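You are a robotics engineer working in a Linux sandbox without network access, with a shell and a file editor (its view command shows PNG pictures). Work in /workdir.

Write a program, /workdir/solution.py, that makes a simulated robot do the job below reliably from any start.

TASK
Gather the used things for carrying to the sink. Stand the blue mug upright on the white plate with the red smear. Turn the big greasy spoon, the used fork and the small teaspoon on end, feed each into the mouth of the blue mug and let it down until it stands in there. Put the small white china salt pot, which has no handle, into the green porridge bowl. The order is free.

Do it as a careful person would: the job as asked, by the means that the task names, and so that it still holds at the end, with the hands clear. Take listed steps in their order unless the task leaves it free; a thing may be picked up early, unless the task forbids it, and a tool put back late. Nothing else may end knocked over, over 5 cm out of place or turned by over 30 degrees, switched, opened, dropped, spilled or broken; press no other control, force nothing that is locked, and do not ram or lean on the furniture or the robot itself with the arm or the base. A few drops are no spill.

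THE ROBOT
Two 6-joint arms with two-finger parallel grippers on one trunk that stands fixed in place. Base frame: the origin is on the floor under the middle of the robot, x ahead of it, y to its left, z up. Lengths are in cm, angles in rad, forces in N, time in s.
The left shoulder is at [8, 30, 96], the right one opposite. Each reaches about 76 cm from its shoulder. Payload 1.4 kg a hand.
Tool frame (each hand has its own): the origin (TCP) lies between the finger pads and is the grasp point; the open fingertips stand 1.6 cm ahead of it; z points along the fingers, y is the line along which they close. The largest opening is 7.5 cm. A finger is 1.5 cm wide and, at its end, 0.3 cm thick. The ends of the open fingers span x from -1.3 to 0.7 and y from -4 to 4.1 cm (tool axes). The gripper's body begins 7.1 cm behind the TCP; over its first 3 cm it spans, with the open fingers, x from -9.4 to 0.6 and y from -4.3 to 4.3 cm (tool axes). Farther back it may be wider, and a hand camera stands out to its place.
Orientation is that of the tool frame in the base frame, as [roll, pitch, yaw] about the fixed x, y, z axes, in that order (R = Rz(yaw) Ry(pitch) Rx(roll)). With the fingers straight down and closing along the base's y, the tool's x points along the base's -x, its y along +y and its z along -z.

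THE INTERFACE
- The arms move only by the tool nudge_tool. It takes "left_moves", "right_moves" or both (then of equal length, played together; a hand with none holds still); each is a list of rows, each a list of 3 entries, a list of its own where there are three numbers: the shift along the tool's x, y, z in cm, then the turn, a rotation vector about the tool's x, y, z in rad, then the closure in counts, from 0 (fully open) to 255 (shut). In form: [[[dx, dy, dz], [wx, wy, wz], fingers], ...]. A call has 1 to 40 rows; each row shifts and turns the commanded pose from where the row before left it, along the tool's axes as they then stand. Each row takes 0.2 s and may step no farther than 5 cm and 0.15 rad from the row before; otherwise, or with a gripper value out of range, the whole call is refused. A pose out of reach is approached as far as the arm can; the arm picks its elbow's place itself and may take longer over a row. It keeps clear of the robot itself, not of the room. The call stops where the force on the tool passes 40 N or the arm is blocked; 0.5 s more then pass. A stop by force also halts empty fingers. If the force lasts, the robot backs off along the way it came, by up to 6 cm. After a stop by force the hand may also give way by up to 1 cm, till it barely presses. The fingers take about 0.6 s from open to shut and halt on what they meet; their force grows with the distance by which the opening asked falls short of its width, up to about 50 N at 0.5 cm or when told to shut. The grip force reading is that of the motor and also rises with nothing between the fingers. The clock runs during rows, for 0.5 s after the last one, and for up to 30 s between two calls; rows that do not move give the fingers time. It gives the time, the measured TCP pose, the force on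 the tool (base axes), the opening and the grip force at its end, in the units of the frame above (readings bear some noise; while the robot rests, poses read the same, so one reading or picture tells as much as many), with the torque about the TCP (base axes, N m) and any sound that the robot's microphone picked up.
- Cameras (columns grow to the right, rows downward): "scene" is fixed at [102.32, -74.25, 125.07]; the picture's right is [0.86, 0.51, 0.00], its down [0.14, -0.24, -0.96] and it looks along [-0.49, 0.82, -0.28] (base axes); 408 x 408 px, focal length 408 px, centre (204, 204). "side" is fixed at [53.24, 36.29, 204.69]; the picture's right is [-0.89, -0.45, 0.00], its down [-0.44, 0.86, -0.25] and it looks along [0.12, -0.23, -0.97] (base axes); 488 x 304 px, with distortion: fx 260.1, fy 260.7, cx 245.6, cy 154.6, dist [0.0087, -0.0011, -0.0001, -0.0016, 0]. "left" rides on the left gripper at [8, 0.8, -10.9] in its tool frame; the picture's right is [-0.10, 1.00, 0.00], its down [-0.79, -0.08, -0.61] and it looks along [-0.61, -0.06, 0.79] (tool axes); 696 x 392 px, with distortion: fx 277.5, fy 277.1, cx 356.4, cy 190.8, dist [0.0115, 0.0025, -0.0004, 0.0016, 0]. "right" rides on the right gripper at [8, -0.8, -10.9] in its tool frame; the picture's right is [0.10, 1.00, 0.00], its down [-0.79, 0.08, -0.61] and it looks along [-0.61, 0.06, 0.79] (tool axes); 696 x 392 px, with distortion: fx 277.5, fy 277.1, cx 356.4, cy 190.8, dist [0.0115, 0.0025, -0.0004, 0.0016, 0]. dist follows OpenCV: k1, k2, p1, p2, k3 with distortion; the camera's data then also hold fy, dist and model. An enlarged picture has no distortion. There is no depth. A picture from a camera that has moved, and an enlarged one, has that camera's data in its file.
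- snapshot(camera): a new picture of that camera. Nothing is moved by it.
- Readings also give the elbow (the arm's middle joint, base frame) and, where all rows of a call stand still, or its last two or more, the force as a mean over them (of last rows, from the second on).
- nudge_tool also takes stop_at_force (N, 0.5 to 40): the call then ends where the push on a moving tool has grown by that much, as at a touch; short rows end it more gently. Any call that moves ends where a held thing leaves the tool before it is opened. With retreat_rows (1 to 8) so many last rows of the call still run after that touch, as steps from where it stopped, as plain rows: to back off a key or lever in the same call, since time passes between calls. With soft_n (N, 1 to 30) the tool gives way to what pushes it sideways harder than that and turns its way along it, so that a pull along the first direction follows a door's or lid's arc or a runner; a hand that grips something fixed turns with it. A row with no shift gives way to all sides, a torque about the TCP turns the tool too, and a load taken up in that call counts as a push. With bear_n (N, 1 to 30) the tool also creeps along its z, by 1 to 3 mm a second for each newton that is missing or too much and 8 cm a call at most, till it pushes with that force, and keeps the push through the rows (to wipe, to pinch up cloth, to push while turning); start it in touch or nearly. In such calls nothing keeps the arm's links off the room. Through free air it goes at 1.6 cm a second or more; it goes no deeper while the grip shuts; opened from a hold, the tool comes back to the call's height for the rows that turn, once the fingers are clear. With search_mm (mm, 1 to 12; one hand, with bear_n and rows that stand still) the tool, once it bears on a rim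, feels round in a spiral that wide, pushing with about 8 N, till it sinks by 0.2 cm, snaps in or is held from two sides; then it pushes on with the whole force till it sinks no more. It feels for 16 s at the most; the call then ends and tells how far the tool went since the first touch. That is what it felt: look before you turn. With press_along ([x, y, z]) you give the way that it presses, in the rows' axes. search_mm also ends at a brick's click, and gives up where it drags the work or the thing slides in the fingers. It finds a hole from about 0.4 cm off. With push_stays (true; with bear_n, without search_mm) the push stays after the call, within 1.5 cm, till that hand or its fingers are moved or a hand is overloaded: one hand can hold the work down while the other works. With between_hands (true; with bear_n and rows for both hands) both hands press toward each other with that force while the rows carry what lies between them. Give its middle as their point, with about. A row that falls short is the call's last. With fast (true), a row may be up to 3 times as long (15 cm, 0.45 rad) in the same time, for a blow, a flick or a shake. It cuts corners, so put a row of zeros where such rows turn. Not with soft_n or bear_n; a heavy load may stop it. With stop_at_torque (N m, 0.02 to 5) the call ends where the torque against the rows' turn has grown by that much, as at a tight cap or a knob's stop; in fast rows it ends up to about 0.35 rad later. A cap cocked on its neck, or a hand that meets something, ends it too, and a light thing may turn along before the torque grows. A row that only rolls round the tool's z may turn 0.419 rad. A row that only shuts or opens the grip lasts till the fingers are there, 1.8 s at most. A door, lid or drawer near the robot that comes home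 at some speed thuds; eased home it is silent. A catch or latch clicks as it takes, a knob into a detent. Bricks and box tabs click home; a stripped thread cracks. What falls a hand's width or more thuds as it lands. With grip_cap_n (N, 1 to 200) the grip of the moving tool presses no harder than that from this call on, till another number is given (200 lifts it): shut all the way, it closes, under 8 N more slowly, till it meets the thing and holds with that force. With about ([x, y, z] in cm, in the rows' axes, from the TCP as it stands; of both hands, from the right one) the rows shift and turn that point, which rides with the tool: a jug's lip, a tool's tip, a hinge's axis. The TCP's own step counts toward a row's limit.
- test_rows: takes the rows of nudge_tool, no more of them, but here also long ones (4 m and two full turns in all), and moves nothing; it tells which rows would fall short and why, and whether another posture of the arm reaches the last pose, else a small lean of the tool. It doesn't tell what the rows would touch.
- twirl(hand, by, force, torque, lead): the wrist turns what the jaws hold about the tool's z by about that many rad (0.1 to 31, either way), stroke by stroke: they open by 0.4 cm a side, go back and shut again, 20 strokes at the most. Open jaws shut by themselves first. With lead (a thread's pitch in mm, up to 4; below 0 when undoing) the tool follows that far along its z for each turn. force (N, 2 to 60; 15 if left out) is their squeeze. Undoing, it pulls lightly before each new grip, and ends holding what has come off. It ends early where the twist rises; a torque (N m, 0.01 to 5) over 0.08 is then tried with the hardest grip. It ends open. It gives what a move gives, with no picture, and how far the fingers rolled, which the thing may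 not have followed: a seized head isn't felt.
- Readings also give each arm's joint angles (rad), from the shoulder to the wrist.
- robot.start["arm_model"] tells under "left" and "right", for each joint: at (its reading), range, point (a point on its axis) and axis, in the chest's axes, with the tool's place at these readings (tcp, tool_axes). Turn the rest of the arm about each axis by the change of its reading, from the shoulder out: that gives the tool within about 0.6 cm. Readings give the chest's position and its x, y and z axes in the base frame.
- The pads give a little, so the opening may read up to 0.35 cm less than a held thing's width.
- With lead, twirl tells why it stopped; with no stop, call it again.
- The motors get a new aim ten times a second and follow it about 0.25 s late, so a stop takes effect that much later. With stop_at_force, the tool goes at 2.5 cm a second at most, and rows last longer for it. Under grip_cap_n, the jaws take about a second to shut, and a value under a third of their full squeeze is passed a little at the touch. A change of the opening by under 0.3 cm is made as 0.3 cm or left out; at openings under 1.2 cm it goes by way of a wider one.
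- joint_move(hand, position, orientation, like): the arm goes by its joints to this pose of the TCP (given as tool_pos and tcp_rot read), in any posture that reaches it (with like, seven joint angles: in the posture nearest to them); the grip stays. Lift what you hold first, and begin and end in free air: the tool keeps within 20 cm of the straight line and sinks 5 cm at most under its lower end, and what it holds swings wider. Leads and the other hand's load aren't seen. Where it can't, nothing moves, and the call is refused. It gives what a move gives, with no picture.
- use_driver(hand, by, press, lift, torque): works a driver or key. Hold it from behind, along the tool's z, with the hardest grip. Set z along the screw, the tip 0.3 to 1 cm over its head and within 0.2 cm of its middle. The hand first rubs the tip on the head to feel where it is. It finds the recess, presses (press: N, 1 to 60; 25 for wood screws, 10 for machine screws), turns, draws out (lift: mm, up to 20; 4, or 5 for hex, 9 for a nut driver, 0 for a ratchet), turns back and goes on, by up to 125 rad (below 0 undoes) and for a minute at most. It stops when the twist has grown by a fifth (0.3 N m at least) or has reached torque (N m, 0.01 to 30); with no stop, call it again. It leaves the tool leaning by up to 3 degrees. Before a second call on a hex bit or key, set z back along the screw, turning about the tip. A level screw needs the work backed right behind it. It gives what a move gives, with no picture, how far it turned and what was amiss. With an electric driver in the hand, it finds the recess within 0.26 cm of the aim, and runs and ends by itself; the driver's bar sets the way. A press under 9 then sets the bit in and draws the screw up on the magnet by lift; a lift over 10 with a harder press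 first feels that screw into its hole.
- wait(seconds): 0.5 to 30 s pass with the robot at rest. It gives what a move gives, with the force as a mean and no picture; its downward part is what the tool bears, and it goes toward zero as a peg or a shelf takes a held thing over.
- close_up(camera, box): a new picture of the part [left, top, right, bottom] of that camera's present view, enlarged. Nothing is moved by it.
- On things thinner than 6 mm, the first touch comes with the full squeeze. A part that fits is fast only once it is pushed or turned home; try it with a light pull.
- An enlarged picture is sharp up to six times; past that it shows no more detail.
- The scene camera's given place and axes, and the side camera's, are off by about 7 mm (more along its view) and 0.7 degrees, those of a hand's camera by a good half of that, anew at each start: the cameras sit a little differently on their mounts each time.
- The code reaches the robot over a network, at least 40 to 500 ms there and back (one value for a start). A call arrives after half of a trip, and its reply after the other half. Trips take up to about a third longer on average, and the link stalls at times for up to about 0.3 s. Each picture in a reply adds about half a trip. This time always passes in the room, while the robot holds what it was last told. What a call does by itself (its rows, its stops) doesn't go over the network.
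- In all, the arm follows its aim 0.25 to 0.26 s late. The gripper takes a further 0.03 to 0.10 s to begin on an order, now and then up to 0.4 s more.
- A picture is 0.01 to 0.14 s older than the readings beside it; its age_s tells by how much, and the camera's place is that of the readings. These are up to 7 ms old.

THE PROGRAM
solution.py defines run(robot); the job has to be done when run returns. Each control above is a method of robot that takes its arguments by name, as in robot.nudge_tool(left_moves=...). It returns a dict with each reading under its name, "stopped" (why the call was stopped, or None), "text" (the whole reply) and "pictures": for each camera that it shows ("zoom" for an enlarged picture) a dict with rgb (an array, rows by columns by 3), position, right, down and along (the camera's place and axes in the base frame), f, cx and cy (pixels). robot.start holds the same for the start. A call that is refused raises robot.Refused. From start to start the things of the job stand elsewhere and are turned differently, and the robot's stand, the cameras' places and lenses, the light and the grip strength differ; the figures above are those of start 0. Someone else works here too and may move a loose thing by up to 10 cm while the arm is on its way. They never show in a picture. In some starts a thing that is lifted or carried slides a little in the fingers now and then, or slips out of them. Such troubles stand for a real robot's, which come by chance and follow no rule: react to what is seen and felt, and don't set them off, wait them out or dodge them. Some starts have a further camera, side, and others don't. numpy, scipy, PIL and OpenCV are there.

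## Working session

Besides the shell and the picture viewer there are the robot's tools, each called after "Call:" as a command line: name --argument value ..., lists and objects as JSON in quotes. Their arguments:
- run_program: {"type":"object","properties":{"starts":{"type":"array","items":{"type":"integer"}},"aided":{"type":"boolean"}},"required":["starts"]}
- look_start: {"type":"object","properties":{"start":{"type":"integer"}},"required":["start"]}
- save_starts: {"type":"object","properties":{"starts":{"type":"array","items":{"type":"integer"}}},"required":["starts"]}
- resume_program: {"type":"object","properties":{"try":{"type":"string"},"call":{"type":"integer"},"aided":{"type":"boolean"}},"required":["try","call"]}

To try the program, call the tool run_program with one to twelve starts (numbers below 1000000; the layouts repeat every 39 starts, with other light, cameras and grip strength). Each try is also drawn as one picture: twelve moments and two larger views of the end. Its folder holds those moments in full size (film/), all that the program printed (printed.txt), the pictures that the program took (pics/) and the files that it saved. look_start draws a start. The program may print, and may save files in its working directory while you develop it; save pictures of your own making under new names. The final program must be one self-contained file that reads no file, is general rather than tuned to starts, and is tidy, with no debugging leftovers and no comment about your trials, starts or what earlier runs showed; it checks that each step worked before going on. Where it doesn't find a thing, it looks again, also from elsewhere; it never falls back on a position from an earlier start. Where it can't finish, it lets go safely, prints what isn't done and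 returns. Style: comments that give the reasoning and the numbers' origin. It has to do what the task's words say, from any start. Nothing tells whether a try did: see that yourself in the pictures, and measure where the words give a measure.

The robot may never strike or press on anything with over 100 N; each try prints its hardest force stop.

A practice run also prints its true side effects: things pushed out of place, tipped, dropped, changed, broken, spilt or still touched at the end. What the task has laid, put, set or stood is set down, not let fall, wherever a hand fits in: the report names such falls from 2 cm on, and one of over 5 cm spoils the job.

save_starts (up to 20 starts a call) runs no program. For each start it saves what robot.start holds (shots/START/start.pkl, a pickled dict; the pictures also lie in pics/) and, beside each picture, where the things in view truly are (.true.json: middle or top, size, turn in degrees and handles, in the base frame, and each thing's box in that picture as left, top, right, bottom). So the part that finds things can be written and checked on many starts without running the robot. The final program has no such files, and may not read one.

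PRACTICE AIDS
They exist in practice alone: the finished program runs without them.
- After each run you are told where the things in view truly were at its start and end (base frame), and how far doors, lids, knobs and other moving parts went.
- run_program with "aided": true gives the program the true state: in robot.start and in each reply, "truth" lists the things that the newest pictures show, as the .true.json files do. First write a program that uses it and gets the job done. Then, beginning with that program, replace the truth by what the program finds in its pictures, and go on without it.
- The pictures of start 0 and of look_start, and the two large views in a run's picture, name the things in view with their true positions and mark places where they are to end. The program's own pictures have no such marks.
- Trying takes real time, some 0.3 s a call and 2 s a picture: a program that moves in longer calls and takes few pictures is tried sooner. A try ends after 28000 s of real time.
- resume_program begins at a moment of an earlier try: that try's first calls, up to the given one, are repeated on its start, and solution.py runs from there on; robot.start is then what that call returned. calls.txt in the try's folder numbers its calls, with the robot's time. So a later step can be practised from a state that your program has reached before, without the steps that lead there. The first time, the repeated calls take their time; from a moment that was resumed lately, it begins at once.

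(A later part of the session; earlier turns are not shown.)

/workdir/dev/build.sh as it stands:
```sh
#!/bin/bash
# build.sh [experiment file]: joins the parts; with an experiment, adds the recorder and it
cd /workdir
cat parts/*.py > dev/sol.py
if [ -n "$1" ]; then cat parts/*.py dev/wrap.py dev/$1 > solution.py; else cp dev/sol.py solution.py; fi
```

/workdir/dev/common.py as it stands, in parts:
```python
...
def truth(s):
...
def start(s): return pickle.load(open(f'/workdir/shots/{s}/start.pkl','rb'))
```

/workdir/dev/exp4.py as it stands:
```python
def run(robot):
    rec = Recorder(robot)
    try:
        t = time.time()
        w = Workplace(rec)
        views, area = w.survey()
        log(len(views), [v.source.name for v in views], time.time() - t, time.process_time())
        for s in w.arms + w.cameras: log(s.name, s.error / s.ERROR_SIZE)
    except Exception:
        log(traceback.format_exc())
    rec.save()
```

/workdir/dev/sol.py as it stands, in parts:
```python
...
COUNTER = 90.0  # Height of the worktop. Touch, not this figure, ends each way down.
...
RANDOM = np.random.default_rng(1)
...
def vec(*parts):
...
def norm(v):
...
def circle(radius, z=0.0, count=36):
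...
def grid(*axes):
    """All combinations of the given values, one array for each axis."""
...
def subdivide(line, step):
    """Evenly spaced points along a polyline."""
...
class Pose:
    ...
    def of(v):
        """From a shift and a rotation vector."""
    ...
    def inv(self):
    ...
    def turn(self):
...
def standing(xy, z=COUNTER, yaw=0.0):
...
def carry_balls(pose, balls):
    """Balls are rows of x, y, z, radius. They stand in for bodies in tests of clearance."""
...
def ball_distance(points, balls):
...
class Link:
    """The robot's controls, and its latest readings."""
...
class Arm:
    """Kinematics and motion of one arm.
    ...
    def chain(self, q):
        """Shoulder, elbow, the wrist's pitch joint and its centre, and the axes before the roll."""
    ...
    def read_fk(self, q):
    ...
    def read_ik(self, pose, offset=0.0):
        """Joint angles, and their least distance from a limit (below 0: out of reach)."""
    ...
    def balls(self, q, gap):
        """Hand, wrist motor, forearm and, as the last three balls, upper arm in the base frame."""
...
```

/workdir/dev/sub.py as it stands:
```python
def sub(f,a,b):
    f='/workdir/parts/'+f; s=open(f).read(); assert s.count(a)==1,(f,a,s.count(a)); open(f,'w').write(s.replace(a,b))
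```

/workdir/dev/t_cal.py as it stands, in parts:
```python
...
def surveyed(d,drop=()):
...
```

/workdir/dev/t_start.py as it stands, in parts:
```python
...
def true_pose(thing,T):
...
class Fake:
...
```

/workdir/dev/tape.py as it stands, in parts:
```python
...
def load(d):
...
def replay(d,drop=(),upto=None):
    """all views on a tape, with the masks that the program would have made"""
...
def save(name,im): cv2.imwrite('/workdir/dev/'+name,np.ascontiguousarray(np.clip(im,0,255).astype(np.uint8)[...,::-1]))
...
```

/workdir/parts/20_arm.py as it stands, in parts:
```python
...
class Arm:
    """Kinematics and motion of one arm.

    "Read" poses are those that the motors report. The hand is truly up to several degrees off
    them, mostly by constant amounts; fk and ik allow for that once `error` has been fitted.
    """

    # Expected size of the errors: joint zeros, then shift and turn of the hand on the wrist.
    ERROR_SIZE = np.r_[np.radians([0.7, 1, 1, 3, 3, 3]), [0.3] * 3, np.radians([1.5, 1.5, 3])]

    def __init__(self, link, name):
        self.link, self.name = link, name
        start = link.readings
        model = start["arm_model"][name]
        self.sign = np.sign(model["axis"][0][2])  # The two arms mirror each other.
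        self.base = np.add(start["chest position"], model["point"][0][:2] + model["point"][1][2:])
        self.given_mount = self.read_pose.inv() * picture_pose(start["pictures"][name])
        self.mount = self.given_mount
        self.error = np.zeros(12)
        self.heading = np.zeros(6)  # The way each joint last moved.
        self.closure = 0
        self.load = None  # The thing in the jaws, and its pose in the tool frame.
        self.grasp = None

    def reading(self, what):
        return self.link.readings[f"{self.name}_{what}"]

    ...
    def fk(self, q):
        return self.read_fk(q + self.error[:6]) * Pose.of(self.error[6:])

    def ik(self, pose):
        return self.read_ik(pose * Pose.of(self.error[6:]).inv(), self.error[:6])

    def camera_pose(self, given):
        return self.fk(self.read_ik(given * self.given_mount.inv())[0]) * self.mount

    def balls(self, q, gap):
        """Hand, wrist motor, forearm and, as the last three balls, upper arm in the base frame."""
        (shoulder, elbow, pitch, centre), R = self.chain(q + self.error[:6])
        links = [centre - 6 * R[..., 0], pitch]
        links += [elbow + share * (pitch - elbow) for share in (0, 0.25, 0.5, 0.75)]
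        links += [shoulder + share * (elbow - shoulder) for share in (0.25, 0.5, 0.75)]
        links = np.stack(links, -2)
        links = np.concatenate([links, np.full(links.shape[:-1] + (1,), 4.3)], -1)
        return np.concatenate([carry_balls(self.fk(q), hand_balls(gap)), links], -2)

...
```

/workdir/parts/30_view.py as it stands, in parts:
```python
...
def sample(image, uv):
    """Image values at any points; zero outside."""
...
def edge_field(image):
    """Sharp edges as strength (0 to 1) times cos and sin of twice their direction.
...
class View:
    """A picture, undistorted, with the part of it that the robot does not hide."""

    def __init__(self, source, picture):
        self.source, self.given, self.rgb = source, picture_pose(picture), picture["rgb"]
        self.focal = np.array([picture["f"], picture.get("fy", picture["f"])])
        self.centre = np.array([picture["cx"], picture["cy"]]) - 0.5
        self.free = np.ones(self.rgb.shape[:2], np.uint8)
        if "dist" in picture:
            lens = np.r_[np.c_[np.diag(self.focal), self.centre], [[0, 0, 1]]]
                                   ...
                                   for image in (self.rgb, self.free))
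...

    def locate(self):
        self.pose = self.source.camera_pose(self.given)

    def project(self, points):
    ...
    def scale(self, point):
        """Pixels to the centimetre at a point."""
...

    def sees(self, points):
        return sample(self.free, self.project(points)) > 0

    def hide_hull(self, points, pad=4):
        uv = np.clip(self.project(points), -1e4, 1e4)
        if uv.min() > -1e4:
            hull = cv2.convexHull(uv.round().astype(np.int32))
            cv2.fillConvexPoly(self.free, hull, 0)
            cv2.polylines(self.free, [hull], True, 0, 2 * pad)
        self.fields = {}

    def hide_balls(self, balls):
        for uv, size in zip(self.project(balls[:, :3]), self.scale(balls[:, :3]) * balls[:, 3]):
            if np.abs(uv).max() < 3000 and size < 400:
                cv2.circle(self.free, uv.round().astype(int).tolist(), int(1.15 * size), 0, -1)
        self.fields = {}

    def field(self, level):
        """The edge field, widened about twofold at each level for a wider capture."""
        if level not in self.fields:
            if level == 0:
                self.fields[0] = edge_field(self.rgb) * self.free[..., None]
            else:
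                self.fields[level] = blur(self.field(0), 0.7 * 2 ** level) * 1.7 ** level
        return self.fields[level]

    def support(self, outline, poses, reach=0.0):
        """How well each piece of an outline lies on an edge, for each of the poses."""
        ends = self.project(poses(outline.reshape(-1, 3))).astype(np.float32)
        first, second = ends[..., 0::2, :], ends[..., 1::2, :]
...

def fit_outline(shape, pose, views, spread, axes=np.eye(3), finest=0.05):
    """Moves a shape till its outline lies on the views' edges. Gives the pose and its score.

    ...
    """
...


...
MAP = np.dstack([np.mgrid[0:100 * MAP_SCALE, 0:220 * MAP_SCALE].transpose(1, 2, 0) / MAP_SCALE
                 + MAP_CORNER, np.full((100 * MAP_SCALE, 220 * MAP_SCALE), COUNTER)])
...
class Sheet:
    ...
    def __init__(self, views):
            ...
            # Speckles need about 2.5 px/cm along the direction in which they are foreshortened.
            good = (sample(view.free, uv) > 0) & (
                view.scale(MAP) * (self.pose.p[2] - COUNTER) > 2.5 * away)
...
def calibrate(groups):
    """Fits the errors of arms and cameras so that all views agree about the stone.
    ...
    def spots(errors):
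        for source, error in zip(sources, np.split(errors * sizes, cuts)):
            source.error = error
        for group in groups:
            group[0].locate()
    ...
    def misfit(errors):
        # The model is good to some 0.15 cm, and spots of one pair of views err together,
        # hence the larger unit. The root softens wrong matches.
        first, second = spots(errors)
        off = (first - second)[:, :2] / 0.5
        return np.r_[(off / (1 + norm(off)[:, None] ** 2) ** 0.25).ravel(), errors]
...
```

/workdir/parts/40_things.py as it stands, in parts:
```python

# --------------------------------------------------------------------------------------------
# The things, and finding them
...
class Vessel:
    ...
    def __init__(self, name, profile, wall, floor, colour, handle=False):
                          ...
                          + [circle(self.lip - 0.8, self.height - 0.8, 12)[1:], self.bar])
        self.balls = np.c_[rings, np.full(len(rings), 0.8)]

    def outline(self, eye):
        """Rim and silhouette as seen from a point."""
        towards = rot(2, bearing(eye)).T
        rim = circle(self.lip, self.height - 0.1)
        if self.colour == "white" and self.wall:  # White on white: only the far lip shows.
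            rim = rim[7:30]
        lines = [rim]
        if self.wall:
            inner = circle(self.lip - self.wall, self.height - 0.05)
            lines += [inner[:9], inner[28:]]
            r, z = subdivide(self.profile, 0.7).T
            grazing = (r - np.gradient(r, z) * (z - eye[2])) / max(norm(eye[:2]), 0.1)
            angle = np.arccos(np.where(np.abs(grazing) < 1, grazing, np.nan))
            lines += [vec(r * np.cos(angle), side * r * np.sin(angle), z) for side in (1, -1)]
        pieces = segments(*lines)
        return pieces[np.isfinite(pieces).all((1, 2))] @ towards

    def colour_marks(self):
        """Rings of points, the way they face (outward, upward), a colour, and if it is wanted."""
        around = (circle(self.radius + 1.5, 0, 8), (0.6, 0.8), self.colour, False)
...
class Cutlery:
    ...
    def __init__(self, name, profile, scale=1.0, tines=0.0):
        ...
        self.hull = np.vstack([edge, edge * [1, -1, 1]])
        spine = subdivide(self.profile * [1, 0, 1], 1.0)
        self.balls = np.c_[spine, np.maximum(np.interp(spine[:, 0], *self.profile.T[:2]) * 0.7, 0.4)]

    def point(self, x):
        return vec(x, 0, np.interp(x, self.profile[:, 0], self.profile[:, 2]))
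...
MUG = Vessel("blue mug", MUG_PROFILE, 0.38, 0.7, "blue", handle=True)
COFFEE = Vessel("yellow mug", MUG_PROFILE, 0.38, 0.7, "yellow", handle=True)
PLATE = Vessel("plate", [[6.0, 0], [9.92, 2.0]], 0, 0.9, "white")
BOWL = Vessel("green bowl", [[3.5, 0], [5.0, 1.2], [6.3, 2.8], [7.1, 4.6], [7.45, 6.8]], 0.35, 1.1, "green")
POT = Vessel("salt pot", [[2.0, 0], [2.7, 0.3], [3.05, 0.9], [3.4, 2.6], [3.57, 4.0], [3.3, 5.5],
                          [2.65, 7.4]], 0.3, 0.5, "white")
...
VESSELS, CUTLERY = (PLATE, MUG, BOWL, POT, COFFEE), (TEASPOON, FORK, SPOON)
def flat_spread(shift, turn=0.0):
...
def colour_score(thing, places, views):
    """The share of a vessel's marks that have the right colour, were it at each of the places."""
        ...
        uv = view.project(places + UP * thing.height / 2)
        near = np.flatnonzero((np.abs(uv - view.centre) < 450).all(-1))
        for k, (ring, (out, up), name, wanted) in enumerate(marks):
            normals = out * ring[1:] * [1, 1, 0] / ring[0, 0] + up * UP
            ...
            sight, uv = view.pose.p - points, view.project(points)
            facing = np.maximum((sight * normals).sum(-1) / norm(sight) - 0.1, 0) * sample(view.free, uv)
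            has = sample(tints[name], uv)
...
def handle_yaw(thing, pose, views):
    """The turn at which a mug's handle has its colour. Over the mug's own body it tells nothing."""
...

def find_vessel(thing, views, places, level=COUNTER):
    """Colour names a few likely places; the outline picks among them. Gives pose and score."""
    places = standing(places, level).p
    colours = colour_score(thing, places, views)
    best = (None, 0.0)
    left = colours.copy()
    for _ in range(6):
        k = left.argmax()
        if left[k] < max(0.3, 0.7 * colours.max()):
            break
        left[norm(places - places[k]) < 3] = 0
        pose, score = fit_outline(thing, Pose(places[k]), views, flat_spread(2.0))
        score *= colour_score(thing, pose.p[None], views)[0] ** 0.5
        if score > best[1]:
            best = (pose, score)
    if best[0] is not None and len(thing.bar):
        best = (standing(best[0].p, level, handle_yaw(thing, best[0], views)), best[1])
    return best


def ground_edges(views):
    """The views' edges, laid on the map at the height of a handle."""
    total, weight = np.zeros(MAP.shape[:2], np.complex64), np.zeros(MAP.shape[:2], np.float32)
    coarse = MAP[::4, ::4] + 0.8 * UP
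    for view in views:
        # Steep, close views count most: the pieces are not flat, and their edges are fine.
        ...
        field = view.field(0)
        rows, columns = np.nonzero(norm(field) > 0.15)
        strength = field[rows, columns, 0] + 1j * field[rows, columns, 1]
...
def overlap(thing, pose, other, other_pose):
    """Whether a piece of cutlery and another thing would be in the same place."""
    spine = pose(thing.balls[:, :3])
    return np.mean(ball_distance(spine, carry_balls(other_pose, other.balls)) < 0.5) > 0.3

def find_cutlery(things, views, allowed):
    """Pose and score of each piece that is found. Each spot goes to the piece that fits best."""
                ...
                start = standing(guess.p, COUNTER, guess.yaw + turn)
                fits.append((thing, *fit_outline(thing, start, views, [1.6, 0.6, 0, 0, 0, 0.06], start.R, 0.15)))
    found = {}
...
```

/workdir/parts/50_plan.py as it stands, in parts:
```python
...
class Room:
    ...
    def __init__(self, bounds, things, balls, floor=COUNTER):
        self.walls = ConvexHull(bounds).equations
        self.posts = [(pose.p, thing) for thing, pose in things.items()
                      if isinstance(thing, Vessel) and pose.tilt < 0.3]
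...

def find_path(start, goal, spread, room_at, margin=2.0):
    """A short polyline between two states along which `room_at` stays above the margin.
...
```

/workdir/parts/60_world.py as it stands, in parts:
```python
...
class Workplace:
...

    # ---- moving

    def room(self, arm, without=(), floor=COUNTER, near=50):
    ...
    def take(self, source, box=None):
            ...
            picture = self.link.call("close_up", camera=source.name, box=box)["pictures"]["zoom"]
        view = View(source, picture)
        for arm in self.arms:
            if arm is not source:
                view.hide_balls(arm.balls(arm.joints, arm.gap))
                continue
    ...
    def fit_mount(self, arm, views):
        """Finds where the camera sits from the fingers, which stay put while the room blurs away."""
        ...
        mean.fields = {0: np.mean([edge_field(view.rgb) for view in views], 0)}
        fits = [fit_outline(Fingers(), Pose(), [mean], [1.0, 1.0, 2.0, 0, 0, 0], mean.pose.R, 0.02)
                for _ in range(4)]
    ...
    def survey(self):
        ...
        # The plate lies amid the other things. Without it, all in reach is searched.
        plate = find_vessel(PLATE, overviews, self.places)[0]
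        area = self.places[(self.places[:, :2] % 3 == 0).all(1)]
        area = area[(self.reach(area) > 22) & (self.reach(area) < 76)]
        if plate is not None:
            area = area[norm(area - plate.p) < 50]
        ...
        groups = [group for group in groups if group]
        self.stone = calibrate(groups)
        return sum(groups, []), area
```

```bash
cd /workdir/dev && cat > t_gauge3.py <<'E'
from t_cal import *
D=pickle.load(open('gauge2.pkl','rb')); sets=[]
for d,x in D.items():
    S,tape=pickle.load(open(f'/workdir/runs/{d}/tape.pkl','rb'))
    for h in('left','right'):
        a=Arm(Link(Fake(S)),h); a.mount=Pose(*x['mount'][h]); G=[g for g in x['G'] if g['name']==h and g['sd']<0.2]
        # heading: last row's direction of each joint
        q=np.array([g['q'] for g in G]); hd=[]
        for g in G:
            i=[n for n,(nm,k,r) in enumerate(tape) if r.get('t')==g['readings']['t']][0]
            rows=tape[i][1][h+'_moves']; P=a.read_fk(g['q']); qs=[g['q']]
            for p,w_,_ in rows[::-1]:
                P=P*Pose.of(np.r_[p,w_]).inv(); qs.append(a.read_ik(P)[0])
            s=np.zeros(6)
            for dq in np.diff(qs[::-1],axis=0): s=np.clip(s+dq/0.01,-1,1)
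            hd.append(s)
        T=Pose(np.array([g['true'][0] for g in G]),np.array([g['true'][1] for g in G]))
        sets.append((d,h,a,q,np.array(hd),T,np.array([g['sd'] for g in G])))
    for g in x['G'][:2]:
        e=Pose(*g['given']).inv()*Pose(*g['true']); print(d,g['name'],e.p.round(2),np.degrees(e.turn()).round(2))
pickle.dump([(d,h,q,hd,T.p,T.R,sd) for d,h,a,q,hd,T,sd in sets],open('gauge3.pkl','wb'))
def torque(a,q):
    # gravity moments about each joint, by differences of potential energy
    def U(q):
        (s,e,p,c),R=a.chain(q); t=a.read_fk(q)
        return 1.0*(s+e)[...,2]/2+0.9*(e+p)[...,2]/2+.5*p[...,2]+.4*c[...,2]+.8*t(np.array([[-3.,0,-10]]))[...,0,2]
    return np.stack([(U(q+1e-4*np.eye(6)[j])-U(q))/1e-4 for j in range(6)],-1)/50
def run(terms,shared=(),show=False):
    size={'off':np.radians([1,1,1,3,3,3]),'hand':np.r_[[.3]*3,np.radians([1.5,1.5,3])],'base':np.r_[[.5]*3,np.radians([.5]*3)],'sag':np.radians([1]*6),'lash':np.radians([.5]*6),'gain':np.full(6,.01)}
    def model(a,q,hd,tq,v):
        z=np.zeros(6); g=lambda k:v.get(k,z)*size[k]
        P=a.read_fk(q+g('off')+g('sag')*tq+g('lash')*hd+g('gain')*(q-[0,.3,1.5,.7,1.57,0]))*Pose.of(g('hand'))*a.mount
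        return Pose(a.base)*Pose.of(g('base'))*Pose(-a.base)*P
    TQ=[torque(s[2],s[3]) for s in sets]; n=6*len(terms)
    def res(x,raw=False):
        sh=dict(zip(shared,x[n*len(sets):].reshape(-1,6))); o=[]
        for i,(d,h,a,q,hd,T,sd) in enumerate(sets):
            v=dict(zip(terms,x[i*n:(i+1)*n].reshape(-1,6)))
            for k in sh: v[k]=v.get(k,0)+sh[k]
            e=T.inv()*model(a,q,hd,TQ[i],v); o.append(np.c_[e.p/.12,e.turn()/np.radians(.25)])
        o=np.vstack(o)
        return o if raw else np.r_[o.ravel(),x]
    x=np.zeros(n*len(sets)+6*len(shared))
    for it in range(2):
        r=res(x); J=np.array([(res(x+1e-3*e)-r)/1e-3 for e in np.eye(len(x))]).T; x=x-np.linalg.lstsq(J,r,rcond=None)[0]
    o=res(x,1); r=res(x)
    print(terms,shared,'evidence %.0f'%(r@r+np.linalg.slogdet(J.T@J)[1]),'rms %.3f cm %.2f deg'%(.12*o[:,:3].std(),.25*o[:,3:].std()))
    for k,v in zip(shared,x[n*len(sets):].reshape(-1,6)): print('    ',k,v.round(2))
    if show:
        X=x[:n*len(sets)].reshape(len(sets),-1); print(X.round(1)); print(X.mean(0).round(2)); print(X.std(0).round(2))
if __name__=='__main__':
  np.set_printoptions(linewidth=200,suppress=True)
  run(['off','hand'])
  run(['off','hand','base'])
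  run(['off','hand'],['sag'])
  run(['off','hand'],['lash'])
  run(['off','hand','gain'])
  run(['off','hand','sag'])
  run(['off','hand','lash'])
  run(['off','hand'],['sag','lash','gain','hand','base'],True)
E
time python3 t_gauge3.py
```

```text
007_start0 scene [-0.   -0.05 -0.2 ] [ 0.26 -0.72  0.22]
007_start0 side [0.49 0.45 1.08] [ 0.15 -0.55 -0.1 ]
007_start22 scene [-0.75 -0.71 -1.11] [ 0.17  0.3  -0.87]
007_start22 side [-0.54  0.88 -0.1 ] [0.77 0.34 0.19]
008_start26 scene [-0.08 -0.76 -1.28] [ 0.85 -0.21  0.07]
008_start26 side [ 0.14 -0.3   0.18] [-0.22 -0.08 -0.08]
008_start7 scene [ 0.15 -0.1   0.27] [-0.04  0.04 -0.37]
008_start7 side [-0.1   0.05  0.7 ] [-0.1   0.22 -0.53]
008_start12 scene [ 0.07 -0.31  1.14] [-0.32 -0.3   0.48]
008_start12 side [ 0.68  1.11 -0.12] [ 0.6  -0.44 -0.09]
008_start38 scene [ 0.23 -0.19 -0.  ] [ 0.12 -0.38  0.31]
008_start38 side [-0.42  0.11 -0.51] [0.27 0.26 0.48]
008_start4 scene [ 0.31  0.27 -0.  ] [ 0.96  0.37 -0.49]
008_start4 side [-0.01  0.28 -0.78] [-0.15 -0.   -0.07]
['off', 'hand'] () evidence 2953 rms 0.271 cm 0.40 deg
['off', 'hand', 'base'] () evidence 1867 rms 0.153 cm 0.27 deg
['off', 'hand'] ['sag'] evidence 2888 rms 0.268 cm 0.38 deg
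     sag [-0.   -0.29 -0.42 -1.43  0.75 -1.61]
['off', 'hand'] ['lash'] evidence 2954 rms 0.270 cm 0.39 deg
     lash [-0.15  0.08  0.09 -0.01  0.07 -0.2 ]
['off', 'hand', 'gain'] () evidence 2674 rms 0.231 cm 0.36 deg
['off', 'hand', 'sag'] () evidence 2889 rms 0.262 cm 0.37 deg
['off', 'hand', 'lash'] () evidence 2847 rms 0.244 cm 0.35 deg
['off', 'hand'] ['sag', 'lash', 'gain', 'hand', 'base'] evidence 2591 rms 0.253 cm 0.30 deg
     sag [ 0.   -0.26 -0.92 -0.79 -0.59 -0.16]
     lash [-0.22  0.12  0.14  0.07  0.03  0.02]
     gain [-0.14 -0.66 -0.74  0.01 -0.7  -0.1 ]
     hand [-0.05  0.19  0.02 -0.03  0.07  0.14]
     base [ 0.2  -0.09  0.17 -0.32 -1.9   0.74]
[[ 0.2  0.7  0.1  0.1  0.1  0.1  0.4 -0.3 -0.6  0.   0.   0.2]
 [ 0.8 -1.7  0.9 -0.7  0.7 -0.2 -0.5  0.2  0.3 -0.2  0.  -0.3]
 [ 1.   0.7 -0.2 -0.3  0.1 -0.2  0.5 -0.  -1.4  0.5 -0.1  0.2]
 [-0.7  0.2  1.  -0.6 -0.1 -0.7  0.7 -0.3 -2.   0.2 -0.1 -0.5]
 [-0.2  0.2 -1.1  0.4 -0.2 -0.3 -0.5  0.4  1.6 -0.2  0.4  0. ]
 [ 0.2  1.4 -1.8  0.6  0.4 -0.1 -0.2  0.2  1.4  0.2  0.2 -0.2]
 [-0.2 -1.5  1.6 -0.6 -0.6  0.4 -0.4 -0.   0.5 -0.1  0.2 -0.3]
 [-0.5 -0.2  0.6 -0.3 -0.3  0.2  0.2 -0.1 -0.3  0.   0.   0.3]
 [ 0.4 -1.8  0.7 -0.7  0.7 -0.6  0.5  0.3  0.3  0.  -0.   0.4]
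 [ 0.9 -1.8  2.7 -1.4  0.4  0.2 -0.3 -0.2 -1.1 -0.2 -0.2  0.4]
 [-0.1 -0.3 -0.6 -0.  -0.7 -0.4 -0.4  0.2  0.6 -0.3 -0.3  0.3]
 [ 1.7  1.2 -1.2  0.9  1.  -0.   0.2  0.3  0.1 -0.1 -0.1 -0.3]
 [ 0.3  0.5 -0.7  0.3  0.1 -0.1 -0.4  0.1  0.7  0.   0.   0. ]
 [ 0.5 -0.6  0.5 -0.4  0.4 -0.5 -0.1 -0.4 -0.1 -0.   0.1 -0.2]]
[ 0.31 -0.22  0.18 -0.2   0.14 -0.16 -0.    0.01  0.   -0.    0.    0.01]
[0.62 1.1  1.16 0.61 0.48 0.31 0.42 0.25 0.97 0.19 0.17 0.29]
real	0m14.248s
user	0m16.090s
sys	0m0.108s
```

```bash
cd /workdir/dev && cat > t_gauge4.py <<'E'
from t_gauge3 import *
np.set_printoptions(linewidth=200,suppress=True)
run(['off','hand','base'],['sag'])
run(['off','hand','base'],['lash'])
run(['off','hand','base','gain'])
run(['off','hand','base','sag'])
run(['off','hand','base','lash'])
run(['off','hand','base'],['sag','lash','gain','hand','base'],True)
E
time python3 t_gauge4.py | tail -n +15
```

```text
['off', 'hand', 'base'] ['sag'] evidence 1846 rms 0.152 cm 0.26 deg
     sag [-0.   -0.17 -0.45 -0.98 -1.94 -1.01]
['off', 'hand', 'base'] ['lash'] evidence 1855 rms 0.150 cm 0.26 deg
     lash [-0.23  0.02  0.07 -0.01 -0.18 -0.19]
['off', 'hand', 'base', 'gain'] () evidence 1909 rms 0.144 cm 0.24 deg
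['off', 'hand', 'base', 'sag'] () evidence 1879 rms 0.145 cm 0.27 deg
['off', 'hand', 'base', 'lash'] () evidence 1973 rms 0.141 cm 0.23 deg
['off', 'hand', 'base'] ['sag', 'lash', 'gain', 'hand', 'base'] evidence 1832 rms 0.149 cm 0.24 deg
     sag [ 0.   -0.21 -0.76 -1.52 -0.56 -0.04]
     lash [-0.26  0.01  0.08  0.08 -0.09 -0.06]
     gain [ 0.19 -0.27 -0.25  0.36 -0.39 -0.06]
     hand [ 0.08  0.03 -0.16  0.02  0.05  0.07]
     base [ 0.12  0.17  0.13  0.11 -1.88  0.25]
[[-0.1 -0.3  1.8 -0.   0.  -0.1  0.6  0.1 -1.6 -0.  -0.   0.1  1.9 -0.8 -0.7 -0.2 -0.7  0.1]
 [-0.1 -0.8  0.6 -0.9  0.4 -0.3 -0.5  0.   0.5 -0.1  0.1 -0.3 -1.5  0.5  0.7 -1.1  0.3 -0.1]
 [-0.1  1.5 -1.7 -0.2 -0.2 -0.3  0.7  0.  -1.2  0.3 -0.1  0.2 -0.8  0.1 -0.1  1.4 -0.9  0.1]
 [-0.1  0.6  1.2 -0.6 -0.  -0.6  0.4 -0.3 -0.6  0.1 -0.1 -0.4 -0.1 -0.2  0.4 -0.8 -1.  -0.1]
 [-0.2 -1.   2.2 -0.3 -0.2 -0.3 -0.4  0.4  0.8 -0.2  0.4  0.   1.1 -0.1  1.1  0.1  0.4  0.1]
 [-0.   0.1  0.5  0.4  0.4 -0.2  0.  -0.3  0.3  0.2  0.2 -0.   1.5  0.6 -0.2 -0.6  0.1 -0. ]
 [-0.3 -0.  -0.3 -0.4 -0.7  0.4 -0.  -0.2  0.2 -0.1  0.3 -0.3 -0.9  0.3 -0.6  0.1 -0.2  0.2]
 [-0.4  0.3 -0.2 -0.1 -0.4  0.3  0.1  0.   0.  -0.1  0.   0.3  0.3 -0.3 -0.7 -0.6 -1.1 -0.2]
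 [ 0.4 -0.2 -0.2 -1.   0.6 -0.6  0.3  0.3  0.1  0.1 -0.   0.4 -2.2 -0.7  0.6  0.   1.1 -0.2]
 [ 0.2  0.7  0.2 -1.1  0.3  0.3  0.1 -0.1 -0.1 -0.1 -0.5  0.4 -1.8 -0.8 -0.2  0.5 -1.6  0.1]
 [-0.3 -0.7 -0.6 -0.2 -0.7 -0.5 -0.4  0.3  0.8 -0.3 -0.2  0.2  0.   0.5  0.8  1.9  1.1  0.2]
 [ 0.3  0.1  0.2  0.8  0.7 -0.4 -0.1 -0.2 -0.1  0.  -0.1 -0.3  2.4  0.8 -0.4 -0.5  0.1  0.2]
 [ 0.1 -0.1 -0.5  0.4  0.1 -0.1 -0.3  0.1  0.1 -0.   0.   0.   0.9 -0.2 -0.6  0.2  0.7 -0.1]
 [-0.  -0.  -0.1 -0.4  0.3 -0.4 -0.4 -0.2  0.7  0.1  0.1 -0.3 -0.8  0.5  0.  -0.4 -0.1 -0. ]]
[-0.05  0.01  0.22 -0.27  0.03 -0.21  0.01  0.   -0.01  0.    0.    0.    0.01  0.01  0.01  0.01 -0.13  0.02]
[0.23 0.61 0.97 0.54 0.43 0.32 0.38 0.22 0.69 0.15 0.2  0.26 1.38 0.53 0.6  0.8  0.82 0.12]
real	0m15.682s
user	0m17.129s
sys	0m0.071s
```

```bash
cd /workdir/dev && python3 - <<'E'
from sub import sub
sub('20_arm.py','''    # Expected size of the errors: joint zeros, then shift and turn of the hand on the wrist.
    ERROR_SIZE = np.r_[np.radians([0.7, 1, 1, 3, 3, 3]), [0.3] * 3, np.radians([1.5, 1.5, 3])]
''','''    # Expected size of the errors: joint zeros, then shift and turn of the hand and of the base.
    ERROR_SIZE = np.r_[np.radians([0.4, 0.8, 1, 2.2, 1.8, 1.8]), 0.12, 0.1, 0.2, np.radians([0.5] * 3),
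                       0.7, 0.4, 0.4, np.radians([0.5, 1, 0.1])]
''')
sub('20_arm.py',"self.error = np.zeros(12)","self.set_error(np.zeros(18))")
sub('20_arm.py','''    def reading(self, what):''','''    def set_error(self, error):
        self.error, self.twist = error, Pose.of(error[6:12])
        self.stand = Pose(self.base) * Pose.of(error[12:]) * Pose(-self.base)

    def reading(self, what):''')
sub('20_arm.py',"return self.read_fk(q + self.error[:6]) * Pose.of(self.error[6:])","return self.stand * self.read_fk(q + self.error[:6]) * self.twist")
sub('20_arm.py',"return self.read_ik(pose * Pose.of(self.error[6:]).inv(), self.error[:6])","return self.read_ik(self.stand.inv() * pose * self.twist.inv(), self.error[:6])")
sub('20_arm.py',"        links = np.stack(links, -2)\n","        links = self.stand(np.stack(links, -2))\n")
sub('20_arm.py','''    def camera_pose(self, given):
        return given * Pose.of(self.error)''','''    def set_error(self, error):
        self.error = error

    def camera_pose(self, given):
        return given * Pose.of(self.error)''')
sub('30_view.py',"source.error = error\n","source.set_error(error)\n")
sub('30_view.py','''The model is good to some 0.15 cm, and spots of one pair of views err together,
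        # hence the larger unit.''','''The model is good to some 0.1 cm, and spots of one pair of views err together,
        # hence the larger unit.''')
sub('30_view.py',"off = (first - second)[:, :2] / 0.5","off = (first - second)[:, :2] / 0.35")
E
./build.sh exp4.py
cat > t_pot.py <<'E'
from t_cal import *
o=[]
for d in ['008_start26','008_start7','008_start4']:
    w,views=surveyed(d); T=truth(int(d.split('start')[1])%39)
    pl=vec(*grid(np.arange(0.,95),np.arange(-105.,105)),90); c=colour_score(POT,pl,views).reshape(95,210)
    im=np.repeat((c*255).astype(np.uint8)[...,None],3,2); im=cv2.resize(im,None,fx=4,fy=4,interpolation=0)
    tp=true_pose(POT,T); cv2.circle(im,(int((tp.p[1]+105.5)*4),int((tp.p[0]+.5)*4)),14,(255,0,0),1)
    for p in w.stone: cv2.circle(im,(int((p[1]+105.5)*4),int((p[0]+.5)*4)),1,(0,255,0),-1)
    print(c.max(),colour_score(POT,tp.p[None],views)); o.append(im)
    for a in w.arms: print((a.error/a.ERROR_SIZE).round(1))
save('m0.png',np.vstack(o))
E
python3 t_pot.py
```

```text
0.9303195235147685 [0.85267236]
[-0.8  0.7  0.6  0.1 -0.4 -0.7  1.6  1.4 -2.1 -0.5  1.  -0.4  0.2  0.3
  0.6  0.8 -0.2  0.2]
[ 0.5  0.8  0.1  1.1  0.7 -0.3 -0.6 -0.2 -1.   1.   1.  -0.   1.   0.8
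 -2.1 -0.4 -1.1  0.1]
0.9403540366038823 [0.86567549]
[-1.7  1.1 -0.6 -0.1 -1.3  0.9  0.3 -0.1 -1.1 -0.5  0.7 -0.2 -0.2  0.6
 -1.4  1.  -1.1  0.4]
[-1.3  1.3  1.9 -0.6 -0.7  0.9  0.7 -0.5 -0.3  0.   0.5  0.5 -0.2 -0.2
  1.1 -0.8 -1.6 -0.3]
0.9305915780139903 [0.57900579]
[ 0.2  0.2  0.2  0.7  0.1 -0.2 -0.1 -0.4 -1.4 -0.3  0.4  0.2  0.8 -0.6
 -1.4  0.7 -0.5 -0. ]
[ 0.1  1.1  0.1 -0.4  0.5 -0.9  0.2  0.7 -1.4  0.6  0.8 -0.5 -0.7 -0.1
  0.3 -0.7 -0.6  0. ]
```

View /workdir/dev/m0.png

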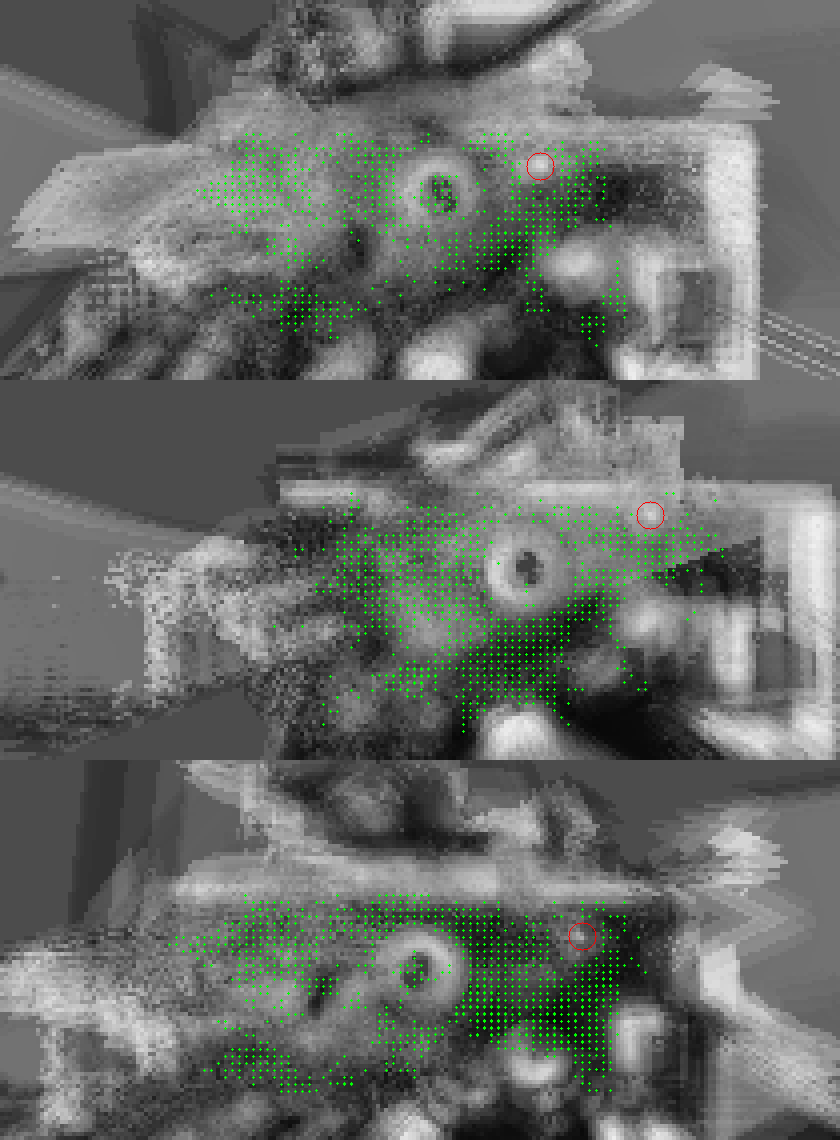

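```bash
cd /workdir/dev && cp -r ../parts /tmp/parts_v1 && python3 - <<'E'
from sub import sub
def cut(f,a,b,new):
    f='/workdir/parts/'+f; s=open(f).read(); i=s.index(a); j=s.index(b,i) if b else len(s); open(f,'w').write(s[:i]+new+s[j:])
open('sub.py','a').write('''
def cut(f,a,b,new):
    f='/workdir/parts/'+f; s=open(f).read(); assert s.count(a)==1,(a,s.count(a)); i=s.index(a); j=s.index(b,i) if b else len(s); open(f,'w').write(s[:i]+new+s[j:])
''')
# ---- views
sub('30_view.py','''    """A picture, undistorted, with the part of it that the robot does not hide."""''','''    """A picture, undistorted, and how deep one can see at each pixel before the robot is in the way."""''')
cut('30_view.py','        self.free = np.ones(self.rgb.shape[:2], np.uint8)','    def locate(self):','''        self.depth = np.full(self.rgb.shape[:2], 1000, np.float32)
        if "dist" in picture:
            lens = np.r_[np.c_[np.diag(self.focal), self.centre], [[0, 0, 1]]]
            self.rgb, self.depth = (cv2.undistort(image, lens, np.array(picture["dist"], float))
                                    for image in (self.rgb, self.depth))
        self.depth = cv2.erode(self.depth, np.ones((7, 7)), borderValue=0)
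        self.vessels = {}  # Where china stood when the picture was taken; it hides things too.
        self.fields = {}
        self.locate()

    @property
    def free(self):
        return (self.depth > 500).astype(np.uint8)

''')
cut('30_view.py','    def sees(self, points):','    def field(self, level):','''    def sees(self, points):
        return sample(self.depth, self.project(points)) > np.maximum((points - self.pose.p) @ self.pose.R[:, 2], 1)

    def shows(self, thing, points):
        """Like `sees`, but minds the walls of vessels other than the thing itself."""
        way = self.pose.p - points
        rays = points[:, None] + way[:, None] * np.minimum(np.arange(0, 45, 0.7) / norm(way)[:, None], 1)[..., None]
        seen = self.sees(points)
        for vessel, pose in self.vessels.items():
            if vessel is not thing:
                seen &= ~vessel.crossed_by(pose.inv()(rays))
        return seen

    def hide_hull(self, points, pad):
        uv = np.clip(self.project(points), -1e4, 1e4)
        if uv.min() > -1e4:
            hull = cv2.convexHull(uv.round().astype(np.int32))
            cv2.fillConvexPoly(self.depth, hull, 0)
            cv2.polylines(self.depth, [hull], True, 0, 2 * pad)

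    def hide_balls(self, balls):
        drawn, scales = np.full_like(self.depth, 1000), self.scale(balls[:, :3])
        for k in np.argsort(scales):
            uv, size = self.project(balls[k, :3]), scales[k] * balls[k, 3]
            if np.abs(uv).max() < 3000 and size < 400:
                cv2.circle(drawn, uv.round().astype(int).tolist(), int(1.15 * size), self.focal[0] / scales[k], -1)
        self.depth = np.minimum(self.depth, drawn)

''')
sub('30_view.py',"edge_field(self.rgb) * self.free[..., None]","edge_field(self.rgb) * (self.depth > 0)[..., None]")
cut('30_view.py','def fit_outline(','# ------','''def fit_outline(shape, pose, views, spread, frame=None, finest=0.05):
    """Moves a shape till its outline lies on the views' edges. Gives the pose and its score.

    `spread` says how far to search: three shifts and three turns in `frame`, which is the
    shape's own if not given. Each round tries a cloud of poses on edges that are widened to
    match, then halves the cloud. Where the views leave a choice, the smaller move wins.
    """
    spread, frame = np.asarray(spread, float), frame or pose
    lever = np.r_[1, 1, 1, [shape.size + norm(pose.p - frame.p)] * 3]
    count = min(50 * 2 ** np.count_nonzero(spread), 1000)
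    move, reach = np.zeros(6), (spread * lever).max()
    while True:
        moves = move + RANDOM.uniform(-1, 1, (count, 6)) * np.minimum(spread, reach / lever)
        moves[0] = move
        poses = frame * Pose.of(moves) * (frame.inv() * pose)
        scores = score_outline(shape, poses, views, reach / 4)
        best = (scores - 0.015 * norm(moves / (spread + 1e-9)) ** 2).argmax()
        move, reach = moves[best], 0.55 * reach
        if reach < finest:
            return poses[best], score_outline(shape, poses[[best]], views, finest / 2)[0]


def score_outline(shape, poses, views, reach=0.0):
    """Mean support over all that the views show of a shape near the first of the poses.

    Views with more detail count for more, and too little in sight counts against it.
    """
    total, weight = np.zeros(len(poses.p)), 0.0
    for view in views:
        if np.abs(view.project(poses.p[0]) - view.centre).max() > 400 + shape.size * view.scale(poses.p[0]):
            continue
        outline = shape.outline(poses[0].inv()(view.pose.p[None])[0])
        seen = view.shows(shape, poses[0](outline.mean(1)))
        if seen.mean() > 0.15:
            trust = min(view.scale(poses.p[0]) / 10, 1.5) ** 2 / len(seen)
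            total += trust * view.support(outline[seen], poses, reach).sum(-1)
            weight += trust * seen.sum()
    return total / max(weight, 0.4)


''')
sub('30_view.py',"good = (sample(view.free, uv) > 0) & (","good = view.sees(MAP) & (")
# ---- things
sub('40_things.py','''        self.balls = np.c_[rings, np.full(len(rings), 0.8)]
''','''        self.balls = np.c_[rings, np.full(len(rings), 0.8)]
        # Distances from the china, tabled by radius and height in steps of 0.1 cm.
        shell = subdivide([[0, floor], [np.interp(floor, *self.profile.T[::-1]), floor]], 0.05)
        shell = np.vstack([shell, subdivide(profile, 0.05), subdivide(self.profile - [wall, 0], 0.05)])
        table = np.ones((200, 300), bool)
        table[(shell[:, 1] * 10).round().astype(int) + 50, (shell[:, 0] * 10).round().astype(int)] = False
        self.table = ndimage.distance_transform_edt(table) / 10

    def distance(self, points):
        rows, columns = (points[..., 2] * 10 + 50.5).astype(int), (norm(points[..., :2]) * 10 + 0.5).astype(int)
        distance = self.table[np.clip(rows, 0, 199), np.minimum(columns, 299)]
        if len(self.bar):
            distance = np.minimum(distance, ball_distance(points, self.balls[-len(self.bar):]))
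        return distance

    def crossed_by(self, lines):
        """Whether lines of closely spaced points pass through the wall."""
        z = lines[..., 2]
        inside = norm(lines[..., :2]) < np.interp(z, *self.profile.T[::-1])
        return ((inside[:, 1:] != inside[:, :-1]) & (z[:, 1:] < self.height) & (z[:, 1:] > 0)).any(1)
''')
sub('40_things.py','''        spine = subdivide(self.profile * [1, 0, 1], 1.0)
        self.balls = np.c_[spine, np.maximum(np.interp(spine[:, 0], *self.profile.T[:2]) * 0.7, 0.4)]

''','''        edge = subdivide(self.profile, 0.9)
        centres = np.vstack([edge, edge * [1, -1, 1], edge[edge[:, 1] > 0.8] * [1, 0, 1]])
        self.balls = np.c_[centres, np.full(len(centres), 0.15)]

    def distance(self, points):
        return ball_distance(points, self.balls)

''')
sub('40_things.py',"        near = np.flatnonzero((np.abs(uv - view.centre) < 450).all(-1))\n","        near, free = np.flatnonzero((np.abs(uv - view.centre) < 450).all(-1)), view.free\n")
sub('40_things.py',"0.1, 0) * sample(view.free, uv)","0.1, 0) * sample(free, uv)")
cut('40_things.py','def find_vessel(','def ground_edges','''def find_vessel(thing, views, places, level=COUNTER):
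    """Colour names the likely places; the outline picks among them. Gives pose and score."""
    places = standing(places, level).p
    colours = colour_score(thing, places, views)
    best, best_score = Pose(places[colours.argmax()]), 0.0
    for _ in range(25):
        k = colours.argmax()
        if colours[k] < 0.3 or best_score > 0.55 * colours[k] ** 0.5:  # No outline scores more.
            break
        colours[norm(places - places[k]) < 3.5] = 0
        pose, score = fit_outline(thing, Pose(places[k]), views, flat_spread(2.2), finest=0.2)
        score *= colour_score(thing, pose.p[None], views)[0] ** 0.5
        if score > best_score:
            best, best_score = pose, score
    return refit_vessel(thing, best, views)


def refit_vessel(thing, pose, views, shift=0.6):
    pose, score = fit_outline(thing, pose, views, flat_spread(shift))
    if len(thing.bar):
        pose = standing(pose.p, pose.p[2], handle_yaw(thing, pose, views))
    return pose, score * colour_score(thing, pose.p[None], views)[0] ** 0.5


''')
sub('40_things.py',"np.nonzero(norm(field) > 0.15)","np.nonzero(norm(field) * view.free > 0.15)")
sub('40_things.py',"[1.6, 0.6, 0, 0, 0, 0.06], start.R, 0.15)))","[1.6, 0.6, 0, 0, 0, 0.06], finest=0.15)))")
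sub('40_things.py','''    spine = pose(thing.balls[:, :3])
    return np.mean(ball_distance(spine, carry_balls(other_pose, other.balls)) < 0.5) > 0.3''','''    return np.mean(other.distance((other_pose.inv() * pose)(thing.hull)) < 0.7) > 0.3''')
sub('60_world.py',"[1.0, 1.0, 2.0, 0, 0, 0], mean.pose.R, 0.02)","[1.0, 1.0, 2.0, 0, 0, 0], Pose(R=mean.pose.R), 0.02)")
# ---- room
cut('50_plan.py','        self.posts = [','def find_path','''        self.things = [(thing, pose.inv()) for thing, pose in things.items()]
        self.balls, self.floor = balls, floor

    def clearance(self, balls, tips=0):
        """The least room around some balls. The first `tips` of them may touch the worktop."""
        centres = balls[..., :3]
        room = centres[..., 2] - self.floor
        room[..., :tips] = np.inf
        room = np.minimum(room, -(centres[..., :2] @ self.walls[:, :2].T + self.walls[:, 2]).max(-1)
                          + balls[..., 3])
        for thing, back in self.things:
            local = back(centres)
            near = norm(local) < thing.size + 12
            room[near] = np.minimum(room[near], thing.distance(local[near]))
        return (np.minimum(room, ball_distance(centres, self.balls)) - balls[..., 3]).min(-1)


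def optimise(cost, size):
    """Minimises a function on the unit cube: random points, then ever closer kin of the best."""
    points = RANDOM.random((3000 * size, size))
    costs = cost(points)
    for width in (0.2, 0.15, 0.1, 0.06, 0.04, 0.02):
        best = np.argsort(costs)[:40]
        changes = width * RANDOM.normal(size=(800, size)) * (RANDOM.random((800, size)) < 0.5)
        fresh = np.clip(points[RANDOM.choice(best, 800)] + changes, 0, 1)
        points, costs = np.vstack([points[best], fresh]), np.r_[costs[best], cost(fresh)]
    return points[costs.argmin()], costs.min()


''')
sub('60_world.py','''        view = View(source, picture)
''','''        view = View(source, picture)
        view.vessels = {thing: pose for thing, pose in self.poses.items() if thing in VESSELS}
        view.vessels.update({arm.load: arm.pose * arm.grasp for arm in self.arms if arm.load in VESSELS})
''')
sub('60_world.py','''        plate = find_vessel(PLATE, overviews, self.places)[0]''','''        plate, score = find_vessel(PLATE, overviews, self.places)''')
sub('60_world.py',"        if plate is not None:","        if score > 0.05:")
sub('60_world.py','''        self.stone = calibrate(groups)
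''','''        self.stone = calibrate(groups)
        self.worktop = ConvexHull(self.stone[:, :2]).equations
''')
sub('60_world.py','''    # ---- moving
''','''    def off_stone(self, points):
        """How far points lie outside the part of the worktop that has been seen."""
        return (points[..., :2] @ self.worktop[:, :2].T + self.worktop[:, 2]).max(-1)

    # ---- moving
''')
E
./build.sh exp4.py
cat > t_cal.py <<'E'
from tape import *
import sys
def surveyed(d,drop=(),upto=None):
    w,views=replay(d,drop,upto)
    groups=[[v for v in views if v.source is c and v.zoom] for c in w.cameras]
    for a in w.arms:
        vs=[v for v in views if v.source is a]
        w.fit_mount(a,vs); groups+=[[v] for v in vs]
    groups=[g for g in groups if g]
    for g in groups:
        for v in g: v.locate()
    w.stone=calibrate(groups); w.worktop=ConvexHull(w.stone[:,:2]).equations
    for c in w.cameras: c.overview=[v for v in views if v.source is c and not v.zoom][0]; c.overview.locate()
    return w,sum(groups,[])
if __name__=='__main__':
  for d in sys.argv[1:]:
   for drop in((),('side',)):
    t=time.time(); w,views=surveyed(d,drop); T=truth(int(d.split('start')[1])%39)
    o='%s %s %.0fs '%(d[4:],len(drop),time.time()-t); t=time.time(); F={}
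    pl=w.places[w.off_stone(w.places)<7]
    for th in (PLATE,MUG,BOWL,COFFEE,POT):
        F[th]=find_vessel(th,views,pl); pl=pl[norm(pl-F[th][0].p)>th.radius+2]
        for v in views: v.vessels[th]=F[th][0]
    o+='%.0fs '%(time.time()-t); t=time.time()
    F.update(find_cutlery(CUTLERY,views,(w.off_stone(MAP)<7)&(w.reach(MAP)<76)))
    o+='%.0fs '%(time.time()-t)
    A={th:(F[th][0].p[:2]@[1,1j],true_pose(th,T).p[:2]@[1,1j]) for th in F if true_pose(th,T)}
    g=[x for x in A.values() if abs(x[0]-x[1])<3]; k=np.polyfit(*np.array(g).T,1)
    print(o,'off %.1f sc %.3f |'%(np.mean([abs(a-b) for a,b in g]),abs(k[0])),' '.join('%s %.2f/%.2f'%(th.name[:3],F[th][1],abs(np.polyval(k,A[th][0])-A[th][1])) for th in A))
E
export OMP_NUM_THREADS=1 OPENBLAS_NUM_THREADS=1; (python3 t_cal.py 007_start0 008_start26 008_start7 008_start12 > /tmp/a.txt & python3 t_cal.py 007_start22 008_start38 008_start4 > /tmp/b.txt; wait); cat /tmp/a.txt /tmp/b.txt
```

```text
start0 0 14s 8s 15s  off 0.2 sc 1.003 | pla 0.43/0.09 blu 0.50/0.04 gre 0.37/0.06 yel 0.44/0.10 sal 0.59/0.11 for 0.59/0.02 big 0.56/0.08 tea 0.50/0.12
start0 1 10s 9s 12s  off 0.3 sc 1.006 | pla 0.43/0.07 blu 0.44/0.22 gre 0.31/0.30 yel 0.36/0.34 sal 0.65/0.30 for 0.56/0.17 big 0.55/0.14 tea 0.47/0.26
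start26 0 11s 7s 13s  off 0.3 sc 0.999 | pla 0.34/0.16 blu 0.53/0.04 gre 0.38/0.06 sal 0.47/0.05 for 0.51/0.11 big 0.51/0.08 tea 0.43/0.04
start26 1 9s 11s 10s  off 0.5 sc 0.999 | pla 0.41/0.08 blu 0.42/0.14 gre 0.33/0.19 sal 0.44/0.16 for 0.48/0.05 big 0.46/0.07 tea 0.36/0.14
start7 0 12s 7s 15s  off 0.1 sc 1.003 | pla 0.47/0.05 blu 0.43/0.12 gre 0.44/0.08 yel 0.42/0.14 sal 0.53/0.03 tea 0.67/0.05 for 0.55/0.10 big 0.48/0.08
start7 1 10s 13s 13s  off 0.3 sc 1.005 | pla 0.44/0.11 blu 0.35/0.16 gre 0.36/0.09 yel 0.38/0.09 sal 0.42/0.05 tea 0.70/0.12 for 0.48/0.12 big 0.45/0.13
start12 0 15s 17s 19s  off 1.1 sc 0.999 | pla 0.39/0.20 blu 0.45/0.16 gre 0.39/0.07 yel 0.44/0.10 sal 0.47/0.09 for 0.57/0.15 tea 0.51/0.01 big 0.49/0.19
start12 1 13s 19s 13s  off 1.0 sc 0.995 | pla 0.34/0.25 blu 0.37/0.26 gre 0.35/0.21 yel 0.36/0.03 sal 0.43/0.04 for 0.51/0.10 big 0.50/0.19 tea 0.48/0.04
start22 0 13s 6s 14s  off 0.4 sc 1.002 | pla 0.49/0.14 blu 0.53/0.05 gre 0.47/0.08 sal 0.49/0.05 tea 0.61/0.04 big 0.55/0.07 for 0.48/0.02
start22 1 9s 8s 12s  off 0.4 sc 1.003 | pla 0.52/0.13 blu 0.42/0.08 gre 0.42/0.23 sal 0.44/0.17 tea 0.58/0.07 big 0.47/0.03 for 0.43/0.04
start38 0 11s 7s 14s  off 0.3 sc 0.995 | pla 0.31/0.24 blu 0.47/0.08 gre 0.40/0.10 sal 0.56/0.15 tea 0.65/0.09 big 0.52/0.15 for 0.47/0.12
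start38 1 8s 11s 11s  off 0.7 sc 0.993 | pla 0.32/0.19 blu 0.39/0.19 gre 0.36/0.26 sal 0.43/0.38 tea 0.60/0.25 big 0.51/0.26 for 0.45/0.26
start4 0 14s 8s 14s  off 0.3 sc 0.998 | pla 0.44/0.21 blu 0.58/0.10 gre 0.40/0.03 yel 0.53/0.11 sal 0.46/0.10 tea 0.58/0.08 for 0.53/0.15 big 0.47/0.28
start4 1 11s 9s 11s  off 0.2 sc 0.999 | pla 0.45/0.18 blu 0.55/0.11 gre 0.36/0.04 yel 0.45/0.09 sal 0.40/0.11 tea 0.58/0.09 for 0.51/0.12 big 0.47/0.09
```

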